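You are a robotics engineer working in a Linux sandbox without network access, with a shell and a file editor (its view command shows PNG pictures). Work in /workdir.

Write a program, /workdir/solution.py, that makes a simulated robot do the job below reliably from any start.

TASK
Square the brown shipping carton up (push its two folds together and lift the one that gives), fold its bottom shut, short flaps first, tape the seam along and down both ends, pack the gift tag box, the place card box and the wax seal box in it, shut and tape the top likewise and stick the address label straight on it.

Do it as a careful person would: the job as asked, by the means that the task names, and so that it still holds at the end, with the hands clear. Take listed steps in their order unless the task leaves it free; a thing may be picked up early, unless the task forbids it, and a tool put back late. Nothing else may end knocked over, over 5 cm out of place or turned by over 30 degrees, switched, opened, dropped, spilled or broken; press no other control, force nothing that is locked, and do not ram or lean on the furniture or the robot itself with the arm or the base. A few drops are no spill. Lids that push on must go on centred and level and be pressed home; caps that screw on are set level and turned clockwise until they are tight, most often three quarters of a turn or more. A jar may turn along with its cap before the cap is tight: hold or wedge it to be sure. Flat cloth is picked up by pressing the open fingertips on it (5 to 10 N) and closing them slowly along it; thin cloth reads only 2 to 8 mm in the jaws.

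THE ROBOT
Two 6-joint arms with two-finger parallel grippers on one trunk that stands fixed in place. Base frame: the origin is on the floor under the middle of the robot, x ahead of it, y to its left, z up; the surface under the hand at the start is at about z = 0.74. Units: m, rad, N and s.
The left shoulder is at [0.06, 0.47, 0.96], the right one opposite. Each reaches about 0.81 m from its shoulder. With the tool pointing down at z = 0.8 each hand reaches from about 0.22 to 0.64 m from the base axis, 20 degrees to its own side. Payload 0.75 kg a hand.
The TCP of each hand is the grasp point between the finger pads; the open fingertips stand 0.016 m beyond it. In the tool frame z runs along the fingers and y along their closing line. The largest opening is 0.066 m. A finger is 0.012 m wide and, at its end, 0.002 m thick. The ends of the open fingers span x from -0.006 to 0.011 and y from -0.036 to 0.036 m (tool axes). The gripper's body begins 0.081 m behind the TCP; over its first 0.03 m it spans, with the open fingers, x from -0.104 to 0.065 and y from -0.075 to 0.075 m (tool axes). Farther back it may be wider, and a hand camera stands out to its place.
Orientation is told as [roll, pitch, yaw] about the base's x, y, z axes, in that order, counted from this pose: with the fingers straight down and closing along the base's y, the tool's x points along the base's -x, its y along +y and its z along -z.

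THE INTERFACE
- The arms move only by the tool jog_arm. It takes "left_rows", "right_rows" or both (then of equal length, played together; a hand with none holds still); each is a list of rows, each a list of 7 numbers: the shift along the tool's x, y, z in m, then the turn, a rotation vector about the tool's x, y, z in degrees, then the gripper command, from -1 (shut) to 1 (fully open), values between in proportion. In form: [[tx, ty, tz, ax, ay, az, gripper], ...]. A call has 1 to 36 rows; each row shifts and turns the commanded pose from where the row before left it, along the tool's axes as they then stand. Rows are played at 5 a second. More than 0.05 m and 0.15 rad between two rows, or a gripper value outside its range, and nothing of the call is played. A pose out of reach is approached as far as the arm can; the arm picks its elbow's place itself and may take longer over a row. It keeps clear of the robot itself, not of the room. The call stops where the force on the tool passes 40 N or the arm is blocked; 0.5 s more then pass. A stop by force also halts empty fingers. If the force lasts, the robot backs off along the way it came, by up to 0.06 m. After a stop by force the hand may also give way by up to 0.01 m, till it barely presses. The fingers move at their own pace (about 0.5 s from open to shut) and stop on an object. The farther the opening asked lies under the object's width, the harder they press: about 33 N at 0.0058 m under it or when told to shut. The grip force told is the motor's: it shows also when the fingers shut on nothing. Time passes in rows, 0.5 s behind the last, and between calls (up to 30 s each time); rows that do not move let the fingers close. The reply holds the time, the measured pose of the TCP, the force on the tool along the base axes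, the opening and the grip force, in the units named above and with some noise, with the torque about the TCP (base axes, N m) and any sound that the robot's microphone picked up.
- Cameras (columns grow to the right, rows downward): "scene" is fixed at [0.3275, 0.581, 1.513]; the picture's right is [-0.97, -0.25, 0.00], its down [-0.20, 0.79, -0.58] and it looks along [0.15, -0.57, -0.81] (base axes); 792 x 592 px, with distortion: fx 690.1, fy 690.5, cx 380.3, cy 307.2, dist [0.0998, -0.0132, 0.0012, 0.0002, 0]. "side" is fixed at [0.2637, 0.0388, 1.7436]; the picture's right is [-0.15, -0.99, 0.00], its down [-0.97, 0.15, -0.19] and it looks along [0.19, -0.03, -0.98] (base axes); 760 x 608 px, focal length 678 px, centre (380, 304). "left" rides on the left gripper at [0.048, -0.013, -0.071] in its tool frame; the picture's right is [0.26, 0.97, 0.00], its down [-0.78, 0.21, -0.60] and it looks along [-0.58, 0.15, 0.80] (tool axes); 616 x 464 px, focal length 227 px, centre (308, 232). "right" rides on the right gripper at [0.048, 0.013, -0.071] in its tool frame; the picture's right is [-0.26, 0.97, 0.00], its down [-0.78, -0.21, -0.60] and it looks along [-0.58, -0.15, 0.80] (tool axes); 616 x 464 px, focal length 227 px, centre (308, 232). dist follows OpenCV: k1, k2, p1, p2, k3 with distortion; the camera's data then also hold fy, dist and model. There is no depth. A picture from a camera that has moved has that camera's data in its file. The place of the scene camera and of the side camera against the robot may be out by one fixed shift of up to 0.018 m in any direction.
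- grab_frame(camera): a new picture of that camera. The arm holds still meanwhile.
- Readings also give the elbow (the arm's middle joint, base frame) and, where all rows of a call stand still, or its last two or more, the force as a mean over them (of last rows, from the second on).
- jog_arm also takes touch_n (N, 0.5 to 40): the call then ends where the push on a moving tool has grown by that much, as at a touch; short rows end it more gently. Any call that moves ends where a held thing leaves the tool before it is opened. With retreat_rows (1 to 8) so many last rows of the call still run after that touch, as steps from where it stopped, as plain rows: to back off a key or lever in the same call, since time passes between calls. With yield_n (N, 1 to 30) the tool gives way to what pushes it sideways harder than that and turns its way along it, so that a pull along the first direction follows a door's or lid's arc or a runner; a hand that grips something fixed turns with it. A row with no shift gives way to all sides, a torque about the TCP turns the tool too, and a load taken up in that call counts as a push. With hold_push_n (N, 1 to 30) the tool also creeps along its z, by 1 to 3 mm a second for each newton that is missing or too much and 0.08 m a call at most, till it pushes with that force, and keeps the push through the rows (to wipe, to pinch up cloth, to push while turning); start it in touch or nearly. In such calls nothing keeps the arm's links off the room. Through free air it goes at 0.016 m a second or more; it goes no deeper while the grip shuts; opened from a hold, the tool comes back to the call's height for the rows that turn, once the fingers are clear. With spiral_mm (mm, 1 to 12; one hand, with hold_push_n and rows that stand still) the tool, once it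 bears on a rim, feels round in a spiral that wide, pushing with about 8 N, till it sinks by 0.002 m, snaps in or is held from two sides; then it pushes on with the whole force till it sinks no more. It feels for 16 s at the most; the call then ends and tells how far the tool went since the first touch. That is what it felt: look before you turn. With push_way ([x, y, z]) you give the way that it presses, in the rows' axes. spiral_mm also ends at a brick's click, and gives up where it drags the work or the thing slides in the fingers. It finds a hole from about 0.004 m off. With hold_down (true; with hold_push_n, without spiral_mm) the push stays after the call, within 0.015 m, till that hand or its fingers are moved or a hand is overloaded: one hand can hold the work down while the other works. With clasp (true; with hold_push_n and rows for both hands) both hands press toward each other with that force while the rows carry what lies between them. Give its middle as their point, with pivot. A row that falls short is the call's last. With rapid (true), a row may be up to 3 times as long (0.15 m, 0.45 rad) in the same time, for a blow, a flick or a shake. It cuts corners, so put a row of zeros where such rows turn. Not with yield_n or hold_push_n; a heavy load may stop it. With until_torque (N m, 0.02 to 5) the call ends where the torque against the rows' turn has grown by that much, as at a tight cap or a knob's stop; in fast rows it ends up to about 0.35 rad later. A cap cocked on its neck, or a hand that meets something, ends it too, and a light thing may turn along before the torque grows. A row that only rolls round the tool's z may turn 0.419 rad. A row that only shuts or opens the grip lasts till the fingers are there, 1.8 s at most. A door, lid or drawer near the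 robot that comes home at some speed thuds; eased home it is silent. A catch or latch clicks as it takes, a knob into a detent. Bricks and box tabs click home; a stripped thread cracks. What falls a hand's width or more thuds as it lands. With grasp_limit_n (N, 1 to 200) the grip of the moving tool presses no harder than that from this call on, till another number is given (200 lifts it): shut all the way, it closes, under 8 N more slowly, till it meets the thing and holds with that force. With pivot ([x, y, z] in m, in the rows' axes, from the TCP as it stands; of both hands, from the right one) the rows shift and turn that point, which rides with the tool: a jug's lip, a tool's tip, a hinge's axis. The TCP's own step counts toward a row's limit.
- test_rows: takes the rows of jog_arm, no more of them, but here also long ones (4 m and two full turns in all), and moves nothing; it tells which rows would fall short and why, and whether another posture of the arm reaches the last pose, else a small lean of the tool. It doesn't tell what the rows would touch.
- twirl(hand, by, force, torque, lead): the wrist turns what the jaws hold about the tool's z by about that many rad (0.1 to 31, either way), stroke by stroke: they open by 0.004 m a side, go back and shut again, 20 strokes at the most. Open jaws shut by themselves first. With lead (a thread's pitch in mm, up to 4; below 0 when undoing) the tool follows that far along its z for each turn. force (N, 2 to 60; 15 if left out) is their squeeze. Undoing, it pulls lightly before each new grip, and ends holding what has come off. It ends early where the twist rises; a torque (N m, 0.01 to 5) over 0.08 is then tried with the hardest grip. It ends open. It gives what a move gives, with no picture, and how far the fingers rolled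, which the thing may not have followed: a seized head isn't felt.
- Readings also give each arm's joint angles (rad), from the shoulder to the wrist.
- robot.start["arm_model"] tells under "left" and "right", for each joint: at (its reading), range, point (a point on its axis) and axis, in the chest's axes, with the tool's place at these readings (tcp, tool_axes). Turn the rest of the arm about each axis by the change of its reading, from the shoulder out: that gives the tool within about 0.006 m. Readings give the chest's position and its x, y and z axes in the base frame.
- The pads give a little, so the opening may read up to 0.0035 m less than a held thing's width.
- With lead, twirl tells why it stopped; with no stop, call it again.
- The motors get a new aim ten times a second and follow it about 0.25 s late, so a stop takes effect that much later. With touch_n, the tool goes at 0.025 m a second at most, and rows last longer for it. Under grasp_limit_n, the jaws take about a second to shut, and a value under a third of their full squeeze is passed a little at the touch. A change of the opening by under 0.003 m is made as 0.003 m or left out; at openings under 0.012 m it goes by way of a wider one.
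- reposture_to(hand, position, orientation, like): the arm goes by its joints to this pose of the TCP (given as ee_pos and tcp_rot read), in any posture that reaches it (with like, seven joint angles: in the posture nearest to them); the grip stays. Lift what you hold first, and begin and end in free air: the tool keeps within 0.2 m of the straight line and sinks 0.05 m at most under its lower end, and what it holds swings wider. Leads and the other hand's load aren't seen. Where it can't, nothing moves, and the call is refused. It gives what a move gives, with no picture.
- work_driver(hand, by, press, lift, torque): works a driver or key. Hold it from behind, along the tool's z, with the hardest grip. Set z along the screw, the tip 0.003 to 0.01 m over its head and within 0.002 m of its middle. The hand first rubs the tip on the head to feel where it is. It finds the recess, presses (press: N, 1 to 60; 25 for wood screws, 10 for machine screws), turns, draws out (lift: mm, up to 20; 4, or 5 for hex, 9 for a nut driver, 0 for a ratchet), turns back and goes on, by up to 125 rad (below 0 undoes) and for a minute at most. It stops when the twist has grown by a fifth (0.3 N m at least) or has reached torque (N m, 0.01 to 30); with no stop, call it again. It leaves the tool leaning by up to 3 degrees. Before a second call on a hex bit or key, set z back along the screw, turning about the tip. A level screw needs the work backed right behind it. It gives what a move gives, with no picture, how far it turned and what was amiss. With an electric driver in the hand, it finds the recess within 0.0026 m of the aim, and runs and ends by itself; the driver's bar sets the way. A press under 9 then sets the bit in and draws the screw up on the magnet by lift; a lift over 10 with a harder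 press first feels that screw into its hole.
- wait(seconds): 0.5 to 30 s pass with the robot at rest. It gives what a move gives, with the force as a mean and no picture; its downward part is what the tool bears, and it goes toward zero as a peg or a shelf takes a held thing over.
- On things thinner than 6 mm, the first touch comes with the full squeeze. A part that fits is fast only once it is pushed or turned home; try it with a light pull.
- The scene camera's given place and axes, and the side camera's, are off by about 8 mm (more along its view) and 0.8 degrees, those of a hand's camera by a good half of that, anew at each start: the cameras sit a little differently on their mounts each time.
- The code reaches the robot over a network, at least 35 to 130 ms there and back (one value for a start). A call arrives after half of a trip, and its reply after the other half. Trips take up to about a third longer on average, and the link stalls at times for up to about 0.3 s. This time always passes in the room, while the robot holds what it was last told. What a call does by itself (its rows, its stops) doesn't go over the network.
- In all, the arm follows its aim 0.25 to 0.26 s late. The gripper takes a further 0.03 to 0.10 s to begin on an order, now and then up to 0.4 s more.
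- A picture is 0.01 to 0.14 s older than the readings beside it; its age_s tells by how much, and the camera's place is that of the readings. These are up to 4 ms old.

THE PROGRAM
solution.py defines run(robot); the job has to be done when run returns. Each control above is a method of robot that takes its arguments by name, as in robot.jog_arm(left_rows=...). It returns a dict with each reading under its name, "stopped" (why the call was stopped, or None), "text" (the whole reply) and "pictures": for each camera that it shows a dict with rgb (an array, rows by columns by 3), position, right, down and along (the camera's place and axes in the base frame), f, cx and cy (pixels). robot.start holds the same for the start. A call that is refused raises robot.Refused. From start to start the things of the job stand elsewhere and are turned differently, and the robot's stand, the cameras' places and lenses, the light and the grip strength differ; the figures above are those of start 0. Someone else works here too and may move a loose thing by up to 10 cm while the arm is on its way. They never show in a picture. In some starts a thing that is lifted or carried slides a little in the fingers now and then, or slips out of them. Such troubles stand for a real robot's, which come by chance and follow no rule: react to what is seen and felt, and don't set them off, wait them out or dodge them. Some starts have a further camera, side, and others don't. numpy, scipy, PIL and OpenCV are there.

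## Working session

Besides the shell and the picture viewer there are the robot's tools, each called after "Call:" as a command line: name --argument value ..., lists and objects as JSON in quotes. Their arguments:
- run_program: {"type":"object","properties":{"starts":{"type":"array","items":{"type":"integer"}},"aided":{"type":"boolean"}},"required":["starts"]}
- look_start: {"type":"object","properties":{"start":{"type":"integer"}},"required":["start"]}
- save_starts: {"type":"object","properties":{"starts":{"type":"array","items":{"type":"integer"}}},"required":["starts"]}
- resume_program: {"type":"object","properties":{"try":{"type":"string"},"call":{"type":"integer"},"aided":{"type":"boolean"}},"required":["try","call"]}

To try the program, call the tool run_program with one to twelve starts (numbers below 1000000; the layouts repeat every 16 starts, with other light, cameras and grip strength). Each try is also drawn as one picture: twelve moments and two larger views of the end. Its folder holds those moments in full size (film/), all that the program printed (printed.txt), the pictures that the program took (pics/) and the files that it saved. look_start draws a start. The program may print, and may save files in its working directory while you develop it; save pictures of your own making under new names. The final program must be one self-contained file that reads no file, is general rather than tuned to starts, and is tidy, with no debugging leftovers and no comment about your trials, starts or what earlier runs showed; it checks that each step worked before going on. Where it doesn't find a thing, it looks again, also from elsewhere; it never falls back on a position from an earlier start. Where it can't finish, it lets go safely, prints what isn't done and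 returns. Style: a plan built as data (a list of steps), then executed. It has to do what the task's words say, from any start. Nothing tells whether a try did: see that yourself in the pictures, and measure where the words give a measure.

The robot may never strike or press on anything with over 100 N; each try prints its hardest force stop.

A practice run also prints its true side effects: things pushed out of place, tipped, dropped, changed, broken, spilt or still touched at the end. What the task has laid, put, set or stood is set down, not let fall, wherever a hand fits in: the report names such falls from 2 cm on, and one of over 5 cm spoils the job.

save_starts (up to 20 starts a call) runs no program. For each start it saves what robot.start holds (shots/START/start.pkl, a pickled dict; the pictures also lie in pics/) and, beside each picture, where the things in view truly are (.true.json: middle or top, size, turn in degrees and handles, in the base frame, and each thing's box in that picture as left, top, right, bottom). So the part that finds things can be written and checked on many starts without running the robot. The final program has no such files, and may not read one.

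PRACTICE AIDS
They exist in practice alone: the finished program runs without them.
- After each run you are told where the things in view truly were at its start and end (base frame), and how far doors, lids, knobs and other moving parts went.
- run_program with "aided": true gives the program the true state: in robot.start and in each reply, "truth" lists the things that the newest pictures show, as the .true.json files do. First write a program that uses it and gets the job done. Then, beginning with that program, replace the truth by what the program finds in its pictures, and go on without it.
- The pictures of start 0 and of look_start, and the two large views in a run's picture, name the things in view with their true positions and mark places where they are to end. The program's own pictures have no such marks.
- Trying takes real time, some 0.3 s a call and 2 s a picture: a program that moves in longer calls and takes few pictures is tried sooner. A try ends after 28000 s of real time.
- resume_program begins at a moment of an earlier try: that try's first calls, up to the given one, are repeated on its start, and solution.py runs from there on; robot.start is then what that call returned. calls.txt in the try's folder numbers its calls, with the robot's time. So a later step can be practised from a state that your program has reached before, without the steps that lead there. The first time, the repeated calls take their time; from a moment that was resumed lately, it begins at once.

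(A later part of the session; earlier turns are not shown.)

```bash
cd /workdir && wc -l src/* && cat src/a_geo.py src/c_rig.py
```

```text
   145 src/a_geo.py
   196 src/b_vis.py
   311 src/c_rig.py
   340 src/d_models.py
    34 src/e_shapes.py
   268 src/f_cell.py
   104 src/g_site.py
   136 src/h_square.py
    95 src/i_turn.py
   113 src/j_pack.py
   140 src/k_fold.py
   159 src/l_tape.py
    75 src/m_label.py
    49 src/y_plan.py
   173 src/z_dev.py
  2338 total
from contextlib import suppress
from copy import copy
from itertools import product

import cv2
import numpy as np
from scipy.ndimage import map_coordinates
from scipy.optimize import least_squares
from scipy.spatial.transform import Rotation

# ---------------------------------------------------------------- geometry

EX, EY, EZ = np.eye(3)
TABLE = 0.74
rad, deg = np.radians, np.degrees
norm = np.linalg.norm


class Trouble(Exception):
    """A step did not come off."""


def vec(*a):
    return np.array(a, float)


def unit(v):
    v = np.asarray(v, float)
    return v / norm(v)


def rot(v):
    """Rotation matrix of a rotation vector."""
    t = norm(v)
    if t < 1e-12:
        return np.eye(3)
    x, y, z = np.asarray(v) / t
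    k = np.array([[0, -z, y], [z, 0, -x], [-y, x, 0]])
    return np.eye(3) + np.sin(t) * k + (1 - np.cos(t)) * k @ k


def rotvec(R):
    return Rotation.from_matrix(R).as_rotvec()


def wrap(a, period=2 * np.pi):
    return (a + period / 2) % period - period / 2


def heading(a):
    return vec(np.cos(a), np.sin(a), 0)


def aim(z, x):
    """Axes whose z is as given and whose x lies as near as it can to the given one."""
    z = unit(z)
    x = unit(x - z * (z @ np.asarray(x, float)))
    return np.column_stack([x, np.cross(z, x), z])


class Pose:
    """A place and axes; pose @ pose chains them, pose(points) maps points outward. The pose of a hand may also tell
    with what force the hand is to push there."""
    push = np.zeros(3)

    def __init__(self, p=(0, 0, 0), R=np.eye(3)):
        self.p, self.R = np.array(p, float), np.array(R, float)

    def __matmul__(self, other):
        return Pose(self.p + self.R @ other.p, self.R @ other.R)

    def __call__(self, points):
        return np.asarray(points, float) @ self.R.T + self.p

    def __add__(self, shift):
        return Pose(self.p + shift, self.R)

    def inv(self):
        return Pose(-self.R.T @ self.p, self.R.T)

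    def pushing(self, force):
        pose = Pose(self.p, self.R)
        pose.push = np.array(force, float)
        return pose

    def toward(self, other, t):
        pose = Pose(self.p + t * (other.p - self.p), self.R @ rot(t * rotvec(self.R.T @ other.R)))
        return pose.pushing(self.push + t * (other.push - self.push))

    def gap(self, other):
        return norm(other.p - self.p), norm(rotvec(self.R.T @ other.R))


# ---------------------------------------------------------------- the arms' kinematics

SIDE = {"left": 1, "right": -1}
Q_LOW = vec(-3.054, -1.815, 0.035, -3.054, -1.832, -3.054)
Q_HIGH = vec(3.054, 1.221, 3.106, 3.054, 2.199, 3.054)
UPPER, CRANK, FORE, HAND = np.hypot(0.3, 0.06), np.arctan2(0.06, 0.3), 0.3, 0.2
DOWN = np.diag([-1.0, 1.0, -1.0])
FLANGE = np.array([[0, 0, 1], [0, 1, 0], [-1, 0, 0.0]])
TIP = vec(0.004, 0, 0.016)


def shoulder(hand):
    return vec(0.06, 0.47 * SIDE[hand], 0.96)


def chain(hand, q):
    """Points on the six joint axes, the axes and the pose of the TCP."""
    s, base = SIDE[hand], shoulder(hand)
    R1 = rot(-s * q[0] * EZ)
    elbow = base + R1 @ rot(q[1] * EY) @ vec(0.06, 0, 0.3)
    R3 = R1 @ rot((q[1] + q[2] - np.pi / 2) * EY)
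    wrist = elbow + FORE * R3[:, 0]
    R4 = R3 @ rot(-s * q[3] * EX)
    R6 = R4 @ rot(q[4] * EY) @ rot(-s * q[5] * EX)
    axes = [-s * EZ, R1[:, 1], R1[:, 1], -s * R3[:, 0], R4[:, 1], -s * R6[:, 0]]
    points = [base, base, elbow, wrist, wrist, wrist]
    return np.array(points), np.array(axes), Pose(wrist + HAND * R6[:, 0], R6 @ FLANGE)


def forward(hand, q):
    return chain(hand, q)[2]


def solutions(hand, p, R):
    """The two elbow-up sets of joint angles for places and axes of the TCP; the arm is stretched for those out of reach."""
    s, w = SIDE[hand], p - HAND * R[..., 2] - shoulder(hand)
    bend = np.arccos(np.clip(((w * w).sum(-1) - UPPER ** 2 - FORE ** 2) / (2 * UPPER * FORE), -1, 1))
    turn = np.arctan2(w[..., 1], w[..., 0])
    upper = np.arctan2(np.hypot(w[..., 0], w[..., 1]), w[..., 2]) - np.arctan2(FORE * np.sin(bend), UPPER + FORE * np.cos(bend))
    out, up = np.sin(upper + bend), np.cos(upper + bend)
    x, y, z = np.moveaxis(R @ FLANGE.T, (-2, -1), (0, 1))
    radial, across = x * np.cos(turn) + y * np.sin(turn), y * np.cos(turn) - x * np.sin(turn)
    along, over = radial * out + z * up, z * out - radial * up
    return np.array([np.stack([-s * turn, upper - CRANK, bend + CRANK, -s * np.arctan2(k * across[0], -k * over[0]),
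                               k * np.arccos(np.clip(along[0], -1, 1)), -s * np.arctan2(k * along[1], k * along[2])], -1) for k in (1, -1)])


def inverse(hand, pose, near):
    """The joint angles for a pose, the nearest to `near` first; limits are not checked."""
    return sorted(solutions(hand, pose.p, pose.R), key=lambda q: np.abs(q - near)[3:].sum())


# ---------------------------------------------------------------- moving the arms

LAG = rad(vec(0.1, 0.8, 0.48, 0.25, 0.27, 0.2))         # how far friction keeps each joint behind its command
DROOP = rad(vec(0, 0.21, 0.3, 1.6, 1.6, 1.6))           # how far each joint sinks for 1 N m of the arm's own weight
GIVE = rad(vec(0.76, 0.18, 0.16, 0.85, 0.16, 3.0))      # how far each joint gives to 1 N m from outside
STRETCHED = vec(-9, -9, CRANK + 0.1, -9, -9, -9)
ERROR_SPREAD = np.r_[rad(vec(0.8, 0.5, 0.5, 3, 2, 3)), 0.012, 0.012, 0.002, [0.0035] * 3, [rad(0.5)] * 3]


def read_pose(reply, hand):
    return Pose(reply[hand + "_ee_pos"], Rotation.from_euler("xyz", reply[hand + "_tcp_rot"]).as_matrix() @ DOWN)


def grip_for(opening):
    return float(np.clip((opening - 0.002) / 0.032 - 1, -1, 1))


def tips_at(point, R):
    """The pose of the TCP that puts the middle of the fingertips at a point."""
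    return Pose(point - R @ TIP, R)


class Arm:
    """One arm: how its true pose differs from its readings, and what to command to reach a true pose."""

    def __init__(self, hand, start):
        self.hand, self.side = hand, SIDE[hand]
        self.error = np.zeros(15)                       # joint offsets, shift of the base, shift and turn of the camera
        self.sightings = []
        self.command = read_pose(start, hand)
        self.mount = self.command.inv() @ camera_pose(start["pictures"][hand])
        self.read(start)
        self.aim = self.q.copy()                        # the joint readings that the last row was meant to give
        self.trend, self.bias, self.adrift = np.zeros(6), np.zeros(6), False
        self.grip, self.push, self.point = 1.0, np.zeros(3), TIP
        self.carried, self.hold, self.pinching = None, Pose(), False
        self.grasp = self.lifted = None                 # the hold and the pose with which the thing left the table
        self.held, self.load = [], (0.0, np.zeros(3))   # the blocks of what it carries; their mass and its place

    def read(self, reply):
        rough = np.delete(reply[self.hand + "_joint angles"], 2)
        self.q = inverse(self.hand, read_pose(reply, self.hand), rough)[0]
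        self.opening = reply[self.hand + "_finger_gap"]
        self.force = vec(*reply[self.hand + "_wrist_force"])

    def true(self, q, error=None):
        error = self.error if error is None else error
        return forward(self.hand, q + error[:6]) + error[6:9]

    def eye(self, error=None):
        error = self.error if error is None else error
        return Pose(self.mount.p + error[9:12], rot(error[12:]) @ self.mount.R)

    @property
    def pose(self):
        return self.true(self.q)

    @property
    def goal(self):
        return self.true(self.aim).pushing(self.push)

    @property
    def miss(self):
        return self.pose(self.point) - self.goal(self.point)

    def postures(self, pose, near, margin=0.06):
        """The joint readings that give a true pose, the nearest to `near` first."""
        found = [q - self.error[:6] for q in inverse(self.hand, pose + -self.error[6:9], near + self.error[:6])]
        return [q for q in found if (q > Q_LOW + margin).all() and (q < Q_HIGH - margin).all() and q[2] > CRANK + 0.15]

    def trace(self, path, q):
        """The joint readings along a path of true poses from q on, or None where the arm can't follow it."""
        track = [q]
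        for pose in path:
            found = self.postures(pose, track[-1])
            if not found or np.abs(found[0] - track[-1]).max() > 1.5:
                return None
            track.append(found[0])
        return track[1:]

    def bend(self, path, point, slack):
        """Smooth joint readings, clear of the joints' ends and of a straight wrist, that keep a point of the hand on a path of poses and let the
        hand's axes give way where they must; slack is the matrix of how far they may turn. Returns them and the worst
        turn, as a multiple of the slack."""
        count, weight, best = len(path), np.linalg.inv(slack), (None, np.inf)
        smooth = np.kron(np.diff(np.eye(count), axis=0), np.eye(6)) / 0.35
        for q in inverse(self.hand, path[count // 2], self.aim):
            track, low, high = np.tile(q, (count, 1)), np.maximum(Q_LOW + 0.2, STRETCHED + 0.5), Q_HIGH - 0.2
            (low if q[4] > 0 else high)[4] = 0.2 * np.sign(q[4])
            for _ in range(30):
                outside = np.clip(track, low, high) - track
                normal = smooth.T @ smooth + np.diag(1e3 * (outside != 0).ravel() + 1.0)
                pull, misses = 1e3 * outside.ravel() - smooth.T @ smooth @ track.ravel(), []
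                for k, pose in enumerate(path):
                    points, axes, tcp = chain(self.hand, track[k] + self.error[:6])
                    rates = np.vstack([np.cross(axes, tcp(point) - points).T / 0.001, weight @ axes.T])
                    misses.append(np.r_[(pose(point) - tcp(point) - self.error[6:9]) / 0.001, weight @ rotvec(pose.R @ tcp.R.T)])
                    normal[6 * k:6 * k + 6, 6 * k:6 * k + 6] += rates.T @ rates
                    pull[6 * k:6 * k + 6] += rates.T @ misses[-1]
                step = np.linalg.solve(normal, pull).reshape(count, 6)
                track = track + step / np.maximum(1, np.abs(step).max(1, keepdims=True) / 0.25)
                if np.abs(step).max() < 0.004:
                    break
            best = min(best, (track, np.abs(misses).max()), key=lambda b: b[1])
        return best

    def ease(self, q):
        """How far, in rad, the arm is from its joints' ends, from full stretch and from a straight wrist."""
        ends = np.minimum(q - Q_LOW, Q_HIGH - q).min(-1)
        return np.min([ends, 0.6 * (q[..., 2] - CRANK - 0.1), np.abs(q[..., 4]), np.abs(q[..., 4] + self.error[4])], 0)

    def sag(self, q):
        """How far the joints give under the arm's own weight, the load and the push that is asked for."""
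        points, axes, tcp = chain(self.hand, q)

        def torque(at, force, joints=6):
            return (np.cross(at - points, force) * axes).sum(1) * (np.arange(6) < joints)

        weight = -9.81 * EZ
        own = torque(points[2], 0.7 * weight, 2) + torque(points[3], 0.5 * weight, 3) + torque(tcp((-0.015, 0, -0.12)), 0.3 * weight)
        return DROOP * own + GIVE * (torque(tcp(self.load[1]), self.load[0] * weight) - torque(tcp(self.point), self.push)) + self.bias

    def ask(self, q):
        """What to command for the joints to come to rest at q."""
        self.trend = np.clip(self.trend + (q - self.aim) / rad(0.12), -1, 1)
        return np.clip(q - self.sag(q) + LAG * self.trend, np.maximum(Q_LOW + 0.01, STRETCHED), Q_HIGH - 0.01)

    def row(self, q, push):
        self.push = push
        command = forward(self.hand, self.ask(q))
        step = self.command.inv() @ command
        shift, turn = step.p, rotvec(step.R)
        shift, turn = shift * min(1, 0.0495 / (norm(shift) + 1e-12)), turn * min(1, 0.149 / (norm(turn) + 1e-12))
        self.command, self.aim = self.command @ Pose(shift, rot(turn)), q
        return [float(x) for x in (*shift, *deg(turn), self.grip)]

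    def calibrate(self, q, pose, information):
        """Takes in one sighting of the camera's true pose at the joint readings q."""
        floor = np.diag([0.0005 ** 2] * 3 + [0.002 ** 2] * 3)
        weight = np.linalg.cholesky(np.linalg.inv(np.linalg.inv(information) + floor)).T
        self.sightings.append((q, pose, weight))

        def misses(x):
            out = []
            for q, seen, weight in self.sightings:
                eye = self.true(q, x * ERROR_SPREAD) @ self.eye(x * ERROR_SPREAD)
                out.append(weight @ np.r_[seen.p - eye.p, rotvec(seen.R @ eye.R.T)])
            return np.concatenate(out)

        fit = least_squares(lambda x: np.r_[misses(x), x], self.error / ERROR_SPREAD, loss="soft_l1", f_scale=2.0)
        self.error = fit.x * ERROR_SPREAD
        return np.abs(misses(fit.x)).max()


class Rig:
    """Both arms and all cameras, in the frame in which the mat lies where it was first seen."""

    def __init__(self, robot):
        self.robot, self.reply = robot, robot.start
        self.arms = {hand: Arm(hand, robot.start) for hand in SIDE}
        self.left, self.right = self.arms["left"], self.arms["right"]
        self.fixed = {name: camera_pose(p) for name, p in robot.start["pictures"].items() if name not in SIDE}
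        self.white = {name: vec(5.45, 0, 0.02) for name in robot.start["pictures"]}
        self.mat = None

    def call(self, control, **arguments):
        self.reply = getattr(self.robot, control)(**arguments)
        for arm in self.arms.values():
            arm.read(self.reply)
        return self.reply

    def look(self, name):
        picture = self.robot.grab_frame(camera=name)["pictures"][name]
        if name in self.fixed:
            return View(name, picture, self.fixed[name], self.white[name])
        arm = self.arms[name]
        q = inverse(name, camera_pose(picture) @ arm.mount.inv(), arm.q)[0]
        view = View(name, picture, arm.true(q) @ arm.eye(), self.white[name])
        view.q = q
        return view

    def play(self, tracks, **options):
        """Plays tracks ({arm: [(q, push), ...]}) together, a row for each entry."""
        count = max(len(track) for track in tracks.values())
        for first in range(0, count, 36):
            rows = {arm.hand + "_rows": [arm.row(*track[min(k, len(track) - 1)]) for k in range(first, min(count, first + 36))]
                    for arm, track in tracks.items()}
            reply = self.call("jog_arm", **rows, **options)
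            if reply["stopped"] or "out of reach" in reply["text"]:
                for arm in tracks:
                    arm.aim, arm.push, arm.adrift = arm.q.copy(), np.zeros(3), True
                    arm.command = forward(arm.hand, arm.q if reply["stopped"] else arm.ask(arm.q))
                raise Trouble("a move was cut short: " + (reply["stopped"] or "out of reach"))

    def glide(self, tracks, speed=np.inf, **options):
        """Plays tracks together, with more rows between their entries where one would be too long or too fast."""
        fine = {arm: [] for arm in tracks}
        for k in range(max(len(track) for track in tracks.values())):
            ends = {arm: (fine[arm][-1] if k else (arm.aim, arm.push), track[min(k, len(track) - 1)]) for arm, track in tracks.items()}
            marks = np.linspace(0, 1, 2 + int(max(np.abs(b[0] - a[0]).max() for a, b in ends.values()) / 0.1))
            rows = np.r_[0, np.cumsum(np.max([rows_needed(arm, a, b, marks, speed) for arm, (a, b) in ends.items()], 0) + 1e-6)]
            for t in np.interp(np.linspace(0, rows[-1], int(rows[-1] - 1e-3) + 2)[1:], rows, marks):
                for arm, (a, b) in ends.items():
                    fine[arm].append((a[0] + (b[0] - a[0]) * t, a[1] + (b[1] - a[1]) * t))
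        self.play(fine, **options)

    def move(self, goals, speed=0.2, **options):
        """Straight lines through one or more true poses ({arm: pose or [pose, ...]}), the hands keeping pace."""
        goals = {arm: [arm.goal] + (goal if isinstance(goal, list) else [goal]) for arm, goal in goals.items()}
        paths = {arm: [] for arm in goals}
        for k in range(1, max(len(goal) for goal in goals.values())):
            ends = {arm: (goal[min(k - 1, len(goal) - 1)], goal[min(k, len(goal) - 1)]) for arm, goal in goals.items()}
            parts = max(1, *(int(np.ceil(max(d, a / 4) * 5 / speed - 1e-6)) for d, a in (p.gap(q) for p, q in ends.values())))
            for arm, (a, b) in ends.items():
                paths[arm] += [a.toward(b, (j + 1) / parts) for j in range(parts)]
        tracks = {arm: arm.trace(path, arm.aim) for arm, path in paths.items()}
        if None in tracks.values():
            raise Trouble("a hand can't follow its path")
        self.glide({arm: list(zip(tracks[arm], (pose.push for pose in paths[arm]))) for arm in paths}, **options)

    def swing(self, routes):
        """Goes by the joints through free air ({arm: [q, ...]})."""
        self.glide({arm: [(q, np.zeros(3)) for q in route] for arm, route in routes.items()})

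    def sync(self, arm, q):
        """Goes by the joints to q, and leaves the commanded pose known exactly."""
        arm.push = np.zeros(3)
        command = forward(arm.hand, arm.ask(q))
        try:
            self.call("reposture_to", hand=arm.hand, position=command.p.tolist(), like=np.insert(q, 2, 0).tolist(),
                      orientation=Rotation.from_matrix(command.R @ DOWN).as_euler("xyz").tolist())
            arm.command, arm.aim, arm.adrift = command, q, False
        except self.robot.Refused:
            self.swing({arm: [q]})

    def stay(self, arms, rows=1, **options):
        self.play({arm: [(arm.aim, arm.push)] * rows for arm in arms}, **options)

    def settle(self, *arms):
        """In free air: learns by how much the joints have missed their aim, and makes up for it."""
        for arm in arms:
            miss = arm.q - arm.aim
            arm.bias += miss * np.where(miss * arm.trend < 0, 1.0, 0.7)
            arm.trend = np.where(np.abs(miss) > rad(0.15), -np.sign(miss), arm.trend)
        self.stay(arms)

    def grip(self, arm, opening, rows=3, **options):
        arm.grip = grip_for(opening)
        self.stay([arm], rows, **options)


def rows_needed(arm, a, b, marks, speed):
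    """How many rows a straight move of the joints takes from mark to mark. Near full stretch the joints' friction reads
    as a great force, so the arm has to rise and fold slowly there."""
    qs, rows = a[0] + (b[0] - a[0]) * marks[:, None], []
    poses, step = [forward(arm.hand, q) for q in qs], qs[1] - qs[0]
    for q, here, there in zip(qs, poses, poses[1:]):
        distance, turn = here.gap(there)
        pace = max(norm(there(arm.point) - here(arm.point)), turn / 4) * 5 / speed
        folding = max(step[2], -2 * step[1]) / (0.01 * np.exp(max(0, q[2] + step[2] / 2 - 0.76) / 0.14))
        rows.append(max(distance / 0.044, turn / 0.135, pace, folding, np.abs(step).max() / 0.25, norm(b[1] - a[1]) * marks[1] / 5))
    return rows


# ---------------------------------------------------------------- calibration

# camera's place from the mat's middle (y to the hand's own side), height over the table, and the wrist's roll
SIGHTINGS = [(-0.13, 0.22, 0.36, 0.6), (-0.04, 0.14, 0.27, 2.3), (-0.17, 0.05, 0.27, 1.2), (-0.2, 0.15, 0.24, -0.8),
             (-0.02, 0.25, 0.30, -1.9), (-0.12, 0.1, 0.33, -0.2), (-0.1, 0.2, 0.3, 1.7)]


def parked(arm):
    return vec(0.25, -0.45, 1.75, 0, 1.75, 0.25)


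def gaze(arm, eye, target, roll):
    """Joint readings that put the hand's camera at `eye`, looking at `target`, with the wrist rolled about so."""
    poses = [Pose(eye, aim(target - eye, heading(a))) @ arm.eye().inv() for a in np.arange(0, 2 * np.pi, 0.2)]
    found = [q for pose in poses for q in arm.postures(pose, arm.aim, 0.15) if q[2] > 0.55 and q[4] > 0.25 and abs(q[3]) < 1.4]
    return min(found, key=lambda q: abs(q[5] - roll), default=None)


def calibrate(rig):
    for arm in rig.arms.values():
        rig.sync(arm, parked(arm))
    views = [rig.look(name) for name in rig.fixed]
    rig.mat = find_mat(views)
    if rig.mat is None:
        raise Trouble("the mat is not to be seen")
    for view in views:
        if align_to_mat(view, rig.mat, 0.012, 0.015, (25, 12, 6, 3, 2)) is not None:
            rig.fixed[view.name] = view.pose
        rig.white[view.name] = table_white(view, rig.mat)
    for arm in rig.arms.values():
        for x, y, z, roll in SIGHTINGS:
            q = gaze(arm, rig.mat + vec(x, y * arm.side, z), rig.mat + vec(-0.02, 0.03 * arm.side, 0), roll)
            if q is None:
                continue
            rig.sync(arm, q)
            view = rig.look(arm.hand)
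            information = align_to_mat(view, rig.mat, 0.02, 0.06, (45, 25, 12, 6, 3, 2))
            if information is not None and view.grid_marks > 50:
                rig.white[arm.hand] = table_white(view, rig.mat)
                worst = arm.calibrate(view.q, view.pose, information)
                if len(arm.sightings) >= 5 and worst < 4:
                    break
        rig.sync(arm, parked(arm))
        if len(arm.sightings) < 3:
            raise Trouble(f"the {arm.hand} hand's camera can't be set against the mat")
```

```bash
cd /workdir && cat src/f_cell.py
```

```text
# ---------------------------------------------------------------- getting about

SEEN, SURE = 0.42, 0.68                                 # shares of an outline that show a thing, and that leave no doubt


def slant(toward, degrees):
    """The direction that leans so far from straight down."""
    return np.asarray(toward) * np.sin(rad(degrees)) - EZ * np.cos(rad(degrees))


def outward(arm, point):
    """The level direction from an arm's shoulder to a point."""
    return unit((point - shoulder(arm.hand)) * (1, 1, 0))


def pressing(point, normal, R, finger=0.0):
    """The pose in which the shut fingertips, or the one so far along y, just touch a face at that point."""
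    return tips_at(point + normal * (np.abs(normal @ R)[:2] @ (0.005, 0.0015 if finger else 0.003)) - finger * R[:, 1], R)


def backed(pose, by):
    """The pose drawn back along the fingers."""
    return pose + -by * pose.R[:, 2]


def eased(path):
    """The poses without their pushes."""
    return [pose.pushing(np.zeros(3)) for pose in path]


def joint_route(start, end, first, last):
    """A route of the joints on which the arm is raised so far at first and at last. Rows can't take the wrist through its
    straight pose, so the middle leg is a hop over that, or else has no length."""
    a, b = start - first * np.eye(6)[1], end - last * np.eye(6)[1]
    crossing = a[4] * b[4] < 0
    middle, hop = a + (a[4] / (a[4] - b[4]) if crossing else 0.5) * (b - a), 0.15 * crossing * np.sign(a[4]) * np.eye(6)[4]
    return [start, a, middle + hop, middle - hop, b, end]


class Way:
    """Of several paths of poses for an arm, the one that it follows with the most ease, and its posture at the start."""

    def __init__(self, arm, paths, obstacles=(), enough=0.3, postures=2):
        self.arm, self.path, self.q, self.ease, self.choice = arm, None, None, -np.inf, None
        for k, path in enumerate(paths):
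            for q in arm.postures(path[0], arm.aim)[:postures]:
                track = arm.trace(path, q)
                if track is None:
                    continue
                ease = min(enough, *arm.ease(np.array(track))) - 0.003 * np.abs(q - arm.aim).sum() - 0.04 * k / len(paths)
                if obstacles and ease > self.ease:
                    ease += 20 * min(0, *(clearance(arm_blocks(arm, q), obstacles) - 0.008 for q in track))
                if ease > self.ease:
                    self.path, self.q, self.ease, self.choice = path, q, ease, k


class Cell(Rig):
    """The rig, and what is known of the things on the table."""

    def __init__(self, robot):
        super().__init__(robot)
        self.things, self.doubted = {}, set()

    @property
    def carton(self):
        return self.things["carton"]

    @property
    def edge(self):
        """Where the table begins, a little before the mat."""
        return self.mat[0] - 0.235

    @property
    def table(self):
        return [span((self.edge - 0.02, 1), (-1, 1), (0.5, TABLE))]

    def obstacles(self, *but):
        """The blocks of the robot's body, the leaflet behind the mat and the things that lie about, but for those named."""
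        x, y, _ = self.mat
        but += (self.left.carried, self.right.carried)
        body = placed(Pose((self.left.error[6:9] + self.right.error[6:9]) / 2), [span((-0.2, 0.18), (-0.6, 0.6), (0.5, 0.83))])
        blocks = body + [span((x + 0.245, x + 0.5), (y - 0.25, y + 0.25), (0.7, 1.0))]
        return blocks + [block for name, thing in self.things.items() if name not in but for block in thing.blocks()]

    def travel(self, goals):
        """Goes through free air to joint readings ({arm: q}), with the arms raised on the way as far as is needed."""
        fixed = self.obstacles() + self.table

        def room(qs):
            left, right = (arm_blocks(arm, qs.get(arm, arm.aim)) for arm in (self.left, self.right))
            moving = (left if self.left in goals else []) + (right if self.right in goals else [])
            return min(clearance(moving, fixed), clearance(left, right))

        def least_room(routes):
            return min(room({arm: route[k] + (route[k + 1] - route[k]) * t for arm, route in routes.items()})
                       for k, count in enumerate((3, 6, 1, 6, 3)) for t in (np.arange(count) + 0.5) / count)

        need, tried = min(0.03, room({}), room(goals)) - 0.003, []
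        for raised in ((0, 0), (0, 0.2), (0.2, 0), (0.2, 0.2), (0.2, 0.45), (0.45, 0.2), (0.45, 0.45), (0.7, 0.7)):
            routes = {arm: joint_route(arm.aim, q, *raised) for arm, q in goals.items()}
            tried.append((least_room(routes), routes))
            if tried[-1][0] >= need:
                break
        least, routes = max(tried, key=lambda t: t[0])
        if least < min(0, need) - 0.01:
            raise Trouble("there is no clear way for the arms")
        hopping = [arm for arm, route in routes.items() if route[2][4] != route[3][4]]
        if hopping:
            self.swing({arm: route[1:3] for arm, route in routes.items()})
        for arm in hopping:
            self.sync(arm, routes[arm][3])
        self.swing({arm: route[4:] if hopping else [route[1], route[2], route[4], route[5]] for arm, route in routes.items()})

    def begin(self, *ways):
        """Takes the arms to the start of their ways and on to the second pose, where they settle."""
        if any(way.path is None for way in ways):
            raise Trouble("the work is out of reach")
        self.travel({way.arm: way.q for way in ways})
        self.move({way.arm: way.path[1] for way in ways})
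        self.settle(*(way.arm for way in ways))

    def approach(self, name, *ways):
        """Begins the ways to a thing, looks at it once more, and shifts them to where it is now."""
        known = self.things[name]
        self.begin(*ways)
        thing, support = self.spot(self.views(), [known])
        distance, turn = known.level.gap(thing.level)
        if support >= SEEN:
            self.things[name] = thing
        if support < SEEN or distance > 0.015 or turn > 0.15:
            self.move({way.arm: way.path[0] for way in ways})
            raise Trouble(f"the {name} is not where it was")
        for way in ways:
            way.path = [(thing.level @ known.level.inv() @ pose).pushing(pose.push) for pose in way.path]

    def watch(self, middle, spread=0.0, back=0.25):
        """Takes the hands, clear over everything, to where their cameras see a place, or one to either side of it."""
        goals = {}
        for arm in self.arms.values():
            place, foot = middle + arm.side * spread * EY, shoulder(arm.hand) * (1, 1, 0)
            toward = outward(arm, place)
            out = (place - foot) @ toward - back
            height = TABLE + (0.39 if arm.carried else 0.31)
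            pose = tips_at(foot + np.clip(out, 0.24, 0.42) * toward + height * EZ, aim(slant(toward, 24), -toward))
            goals[arm] = arm.postures(pose, vec(0, 0, 0, 0, 1.3, 0))[0] if out < 0.55 else parked(arm)
        self.travel(goals)
        for arm in goals:
            if arm.adrift:
                self.sync(arm, arm.aim)

    def views(self, *names):
        """New pictures, of all cameras if none is named, in which the arms are marked."""
        solids = corners([(pose, half + 0.003) for arm in self.arms.values() for pose, half in arm_blocks(arm, arm.q)])
        views = [self.look(name) for name in names or (*self.fixed, *SIDE)]
        for view in views:
            view.hide(solids)
        return views

    def screened(self, views, thing):
        """The views with the things marked that stand between their cameras and this one."""
        others = [other for name, other in self.things.items() if name not in (thing.name, "board", self.left.carried, self.right.carried)]
        return [view.behind([solid for other in others if norm(other.x[:2] - view.pose.p[:2]) < norm(thing.x[:2] - view.pose.p[:2])
                             for solid in corners(other.blocks())]) for view in views]

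    def spot(self, views, guesses, within=0.13):
        """The best fit of a thing in any of the guessed states, where it was or within that distance, and its support.
        Between states whose outlines fit alike, the colours inside them decide."""
        if guesses[0].name in self.things:
            views = self.screened(views, guesses[0])
        fits = [guess.fitted(views, WIDE) for guess in guesses]
        best = max(fits, key=lambda fit: fit[1] + 12 * coverage(views, is_carton, corners(fit[0].blocks()))) if fits[1:] else fits[0]
        if best[1] < SURE:
            x, y = guesses[0].x[:2]
            places = table_grid(np.arange(max(x - within, self.edge), min(x + within, self.mat[0] + 0.3), 0.02),
                                np.arange(max(y - within, -0.72), min(y + within, 0.72), 0.02), TABLE).reshape(-1, 3)
            best = max(best, find(views, guesses, places), key=lambda fit: fit[1])
        return best

    def locate(self, *guesses, views=None):
        """Finds a thing in one of the guessed states, looking from several places if need be."""
        name, place, best = guesses[0].name, guesses[0].level.p, (None, 0)
        for lookout in [None] * bool(views) + [(place,), (self.mat, 0.0, 0.45), (self.mat, 0.3), (place, 0.0, 0.12)]:
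            if lookout:
                self.watch(*lookout)
                views = self.views()
            best = max(best, self.spot(views, guesses, 1.0), key=lambda fit: fit[1])
            if best[1] >= SEEN + 0.1:
                break
        if best[1] < SEEN:
            raise Trouble(f"the {name} is not to be seen")
        self.things[name] = best[0]
        self.doubted.discard(name)
        return best[0]

    def known(self, name, *states):
        """A thing as it was last seen. After any trouble it is looked for anew, also in these other states."""
        return self.locate(self.things[name], *states) if name in self.doubted else self.things[name]

    def pinch(self, *arms):
        for arm in arms:
            arm.grip, arm.pinching = -1.0, True
        self.stay(arms, 3)

    def release(self, arms, opening):
        for arm in arms:
            arm.grip, arm.pinching = grip_for(opening), False
            self.carry(arm, None)
        self.stay(arms, 3, grasp_limit_n=200)

    def carry(self, arm, name, hold=Pose()):
        """Notes that an arm holds a thing, or nothing; hold is the pose of the TCP in the thing's frame."""
        kind = KINDS.get(name, NOTHING)
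        arm.carried, arm.hold, arm.held = name, hold, placed(hold.inv(), kind.blocks)
        arm.load, arm.point = (kind.mass, hold.inv().p), hold.inv()(ROLLER) if kind is GUN else TIP

    def show_gun(self):
        """Holds the gun up between the arms, with its side toward the right hand's camera."""
        ahead, side = unit(vec(1, -1, -0.5)), heading(rad(-135))
        gun = Pose((0.44, 0.12, TABLE + 0.375), np.column_stack([ahead, np.cross(side, ahead), side]))
        toward = slant(heading(rad(70)), 65)
        eye = tips_at(gun.p - 0.15 * toward, aim(toward, -EZ))
        self.travel({arm: arm.postures(pose, arm.aim)[0] for arm, pose in ((self.left, gun @ self.left.hold), (self.right, eye))})

    def check_hold(self, arm):
        """Looks how the thing that an arm carries lies in its fingers. The gun may also have pried them apart."""
        name, closing, pried = arm.carried, np.abs(arm.hold.R[:, 1]), arm.carried == "tape gun"
        if pried:
            self.show_gun()
        arm.held, spread = [], np.r_[0.006 - 0.0045 * closing, 0.012 + 0.07 * closing + 0.1 * pried * EZ]
        thing, support = Thing(name, arm.pose @ arm.hold.inv()).fitted(self.views(*self.fixed, "right"), WIDE, spread, arm.hold.p)
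        self.carry(arm, name, thing.pose.inv() @ arm.pose if support >= SEEN else arm.hold)
        if abs(arm.opening - KINDS[name].width) > 0.008:
            raise Trouble(f"the {name} is not in the fingers as it should be")

    def recover(self):
        """After trouble: lets the carton go, notes what has been lost, and draws the hands back from the work."""
        self.doubted = set(self.things)
        for arm in self.arms.values():
            if arm.pinching or (arm.carried and arm.opening < KINDS[arm.carried].width - 0.01):
                self.release([arm], 0.03)
            self.carry(arm, arm.carried, arm.hold)
            arm.push = np.zeros(3)
        for arm in sorted(self.arms.values(), key=lambda arm: not arm.carried):
            if self.things and clearance(arm_blocks(arm, arm.q), self.obstacles() + self.table) < 0.02:
                self.withdraw(arm)

    def withdraw(self, arm):
        """Draws a hand back along its fingers and up; where it can't go that way, the shoulder raises it."""
        back = backed(arm.pose, 0.04) + 0.005 * EZ
        for goal in (back, back + (0.07 * EZ - 0.02 * outward(arm, back.p))):
            for speed in (0.08, 0.04, 0.02):
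                with suppress(Trouble):
                    self.move({arm: goal}, speed)
                    break
            else:
                self.glide({arm: [(arm.aim - 0.12 * np.eye(6)[1], np.zeros(3))]}, 0.05)


def survey(cell):
    """Finds all the things. The board lies under the boxes, turned as they are."""
    views = cell.views(*cell.fixed)
    cell.watch(cell.mat, 0.25)
    views += cell.views(*SIDE)
    for name in ("tape gun", "label feeder", *BOXES):
        cell.locate(Thing(name).at(np.r_[cell.mat[:2], 0]), views=views)
    cell.locate(Carton("lying", np.r_[cell.mat[:2], -SQUARE, rad(2)]), views=views)
    boxes = np.array([cell.things[name].x for name in BOXES])
    cell.things["board"] = Thing("board").at(np.r_[boxes[:, :2].mean(0), np.angle(np.exp(4j * boxes[:, 2]).sum()) / 4])
```

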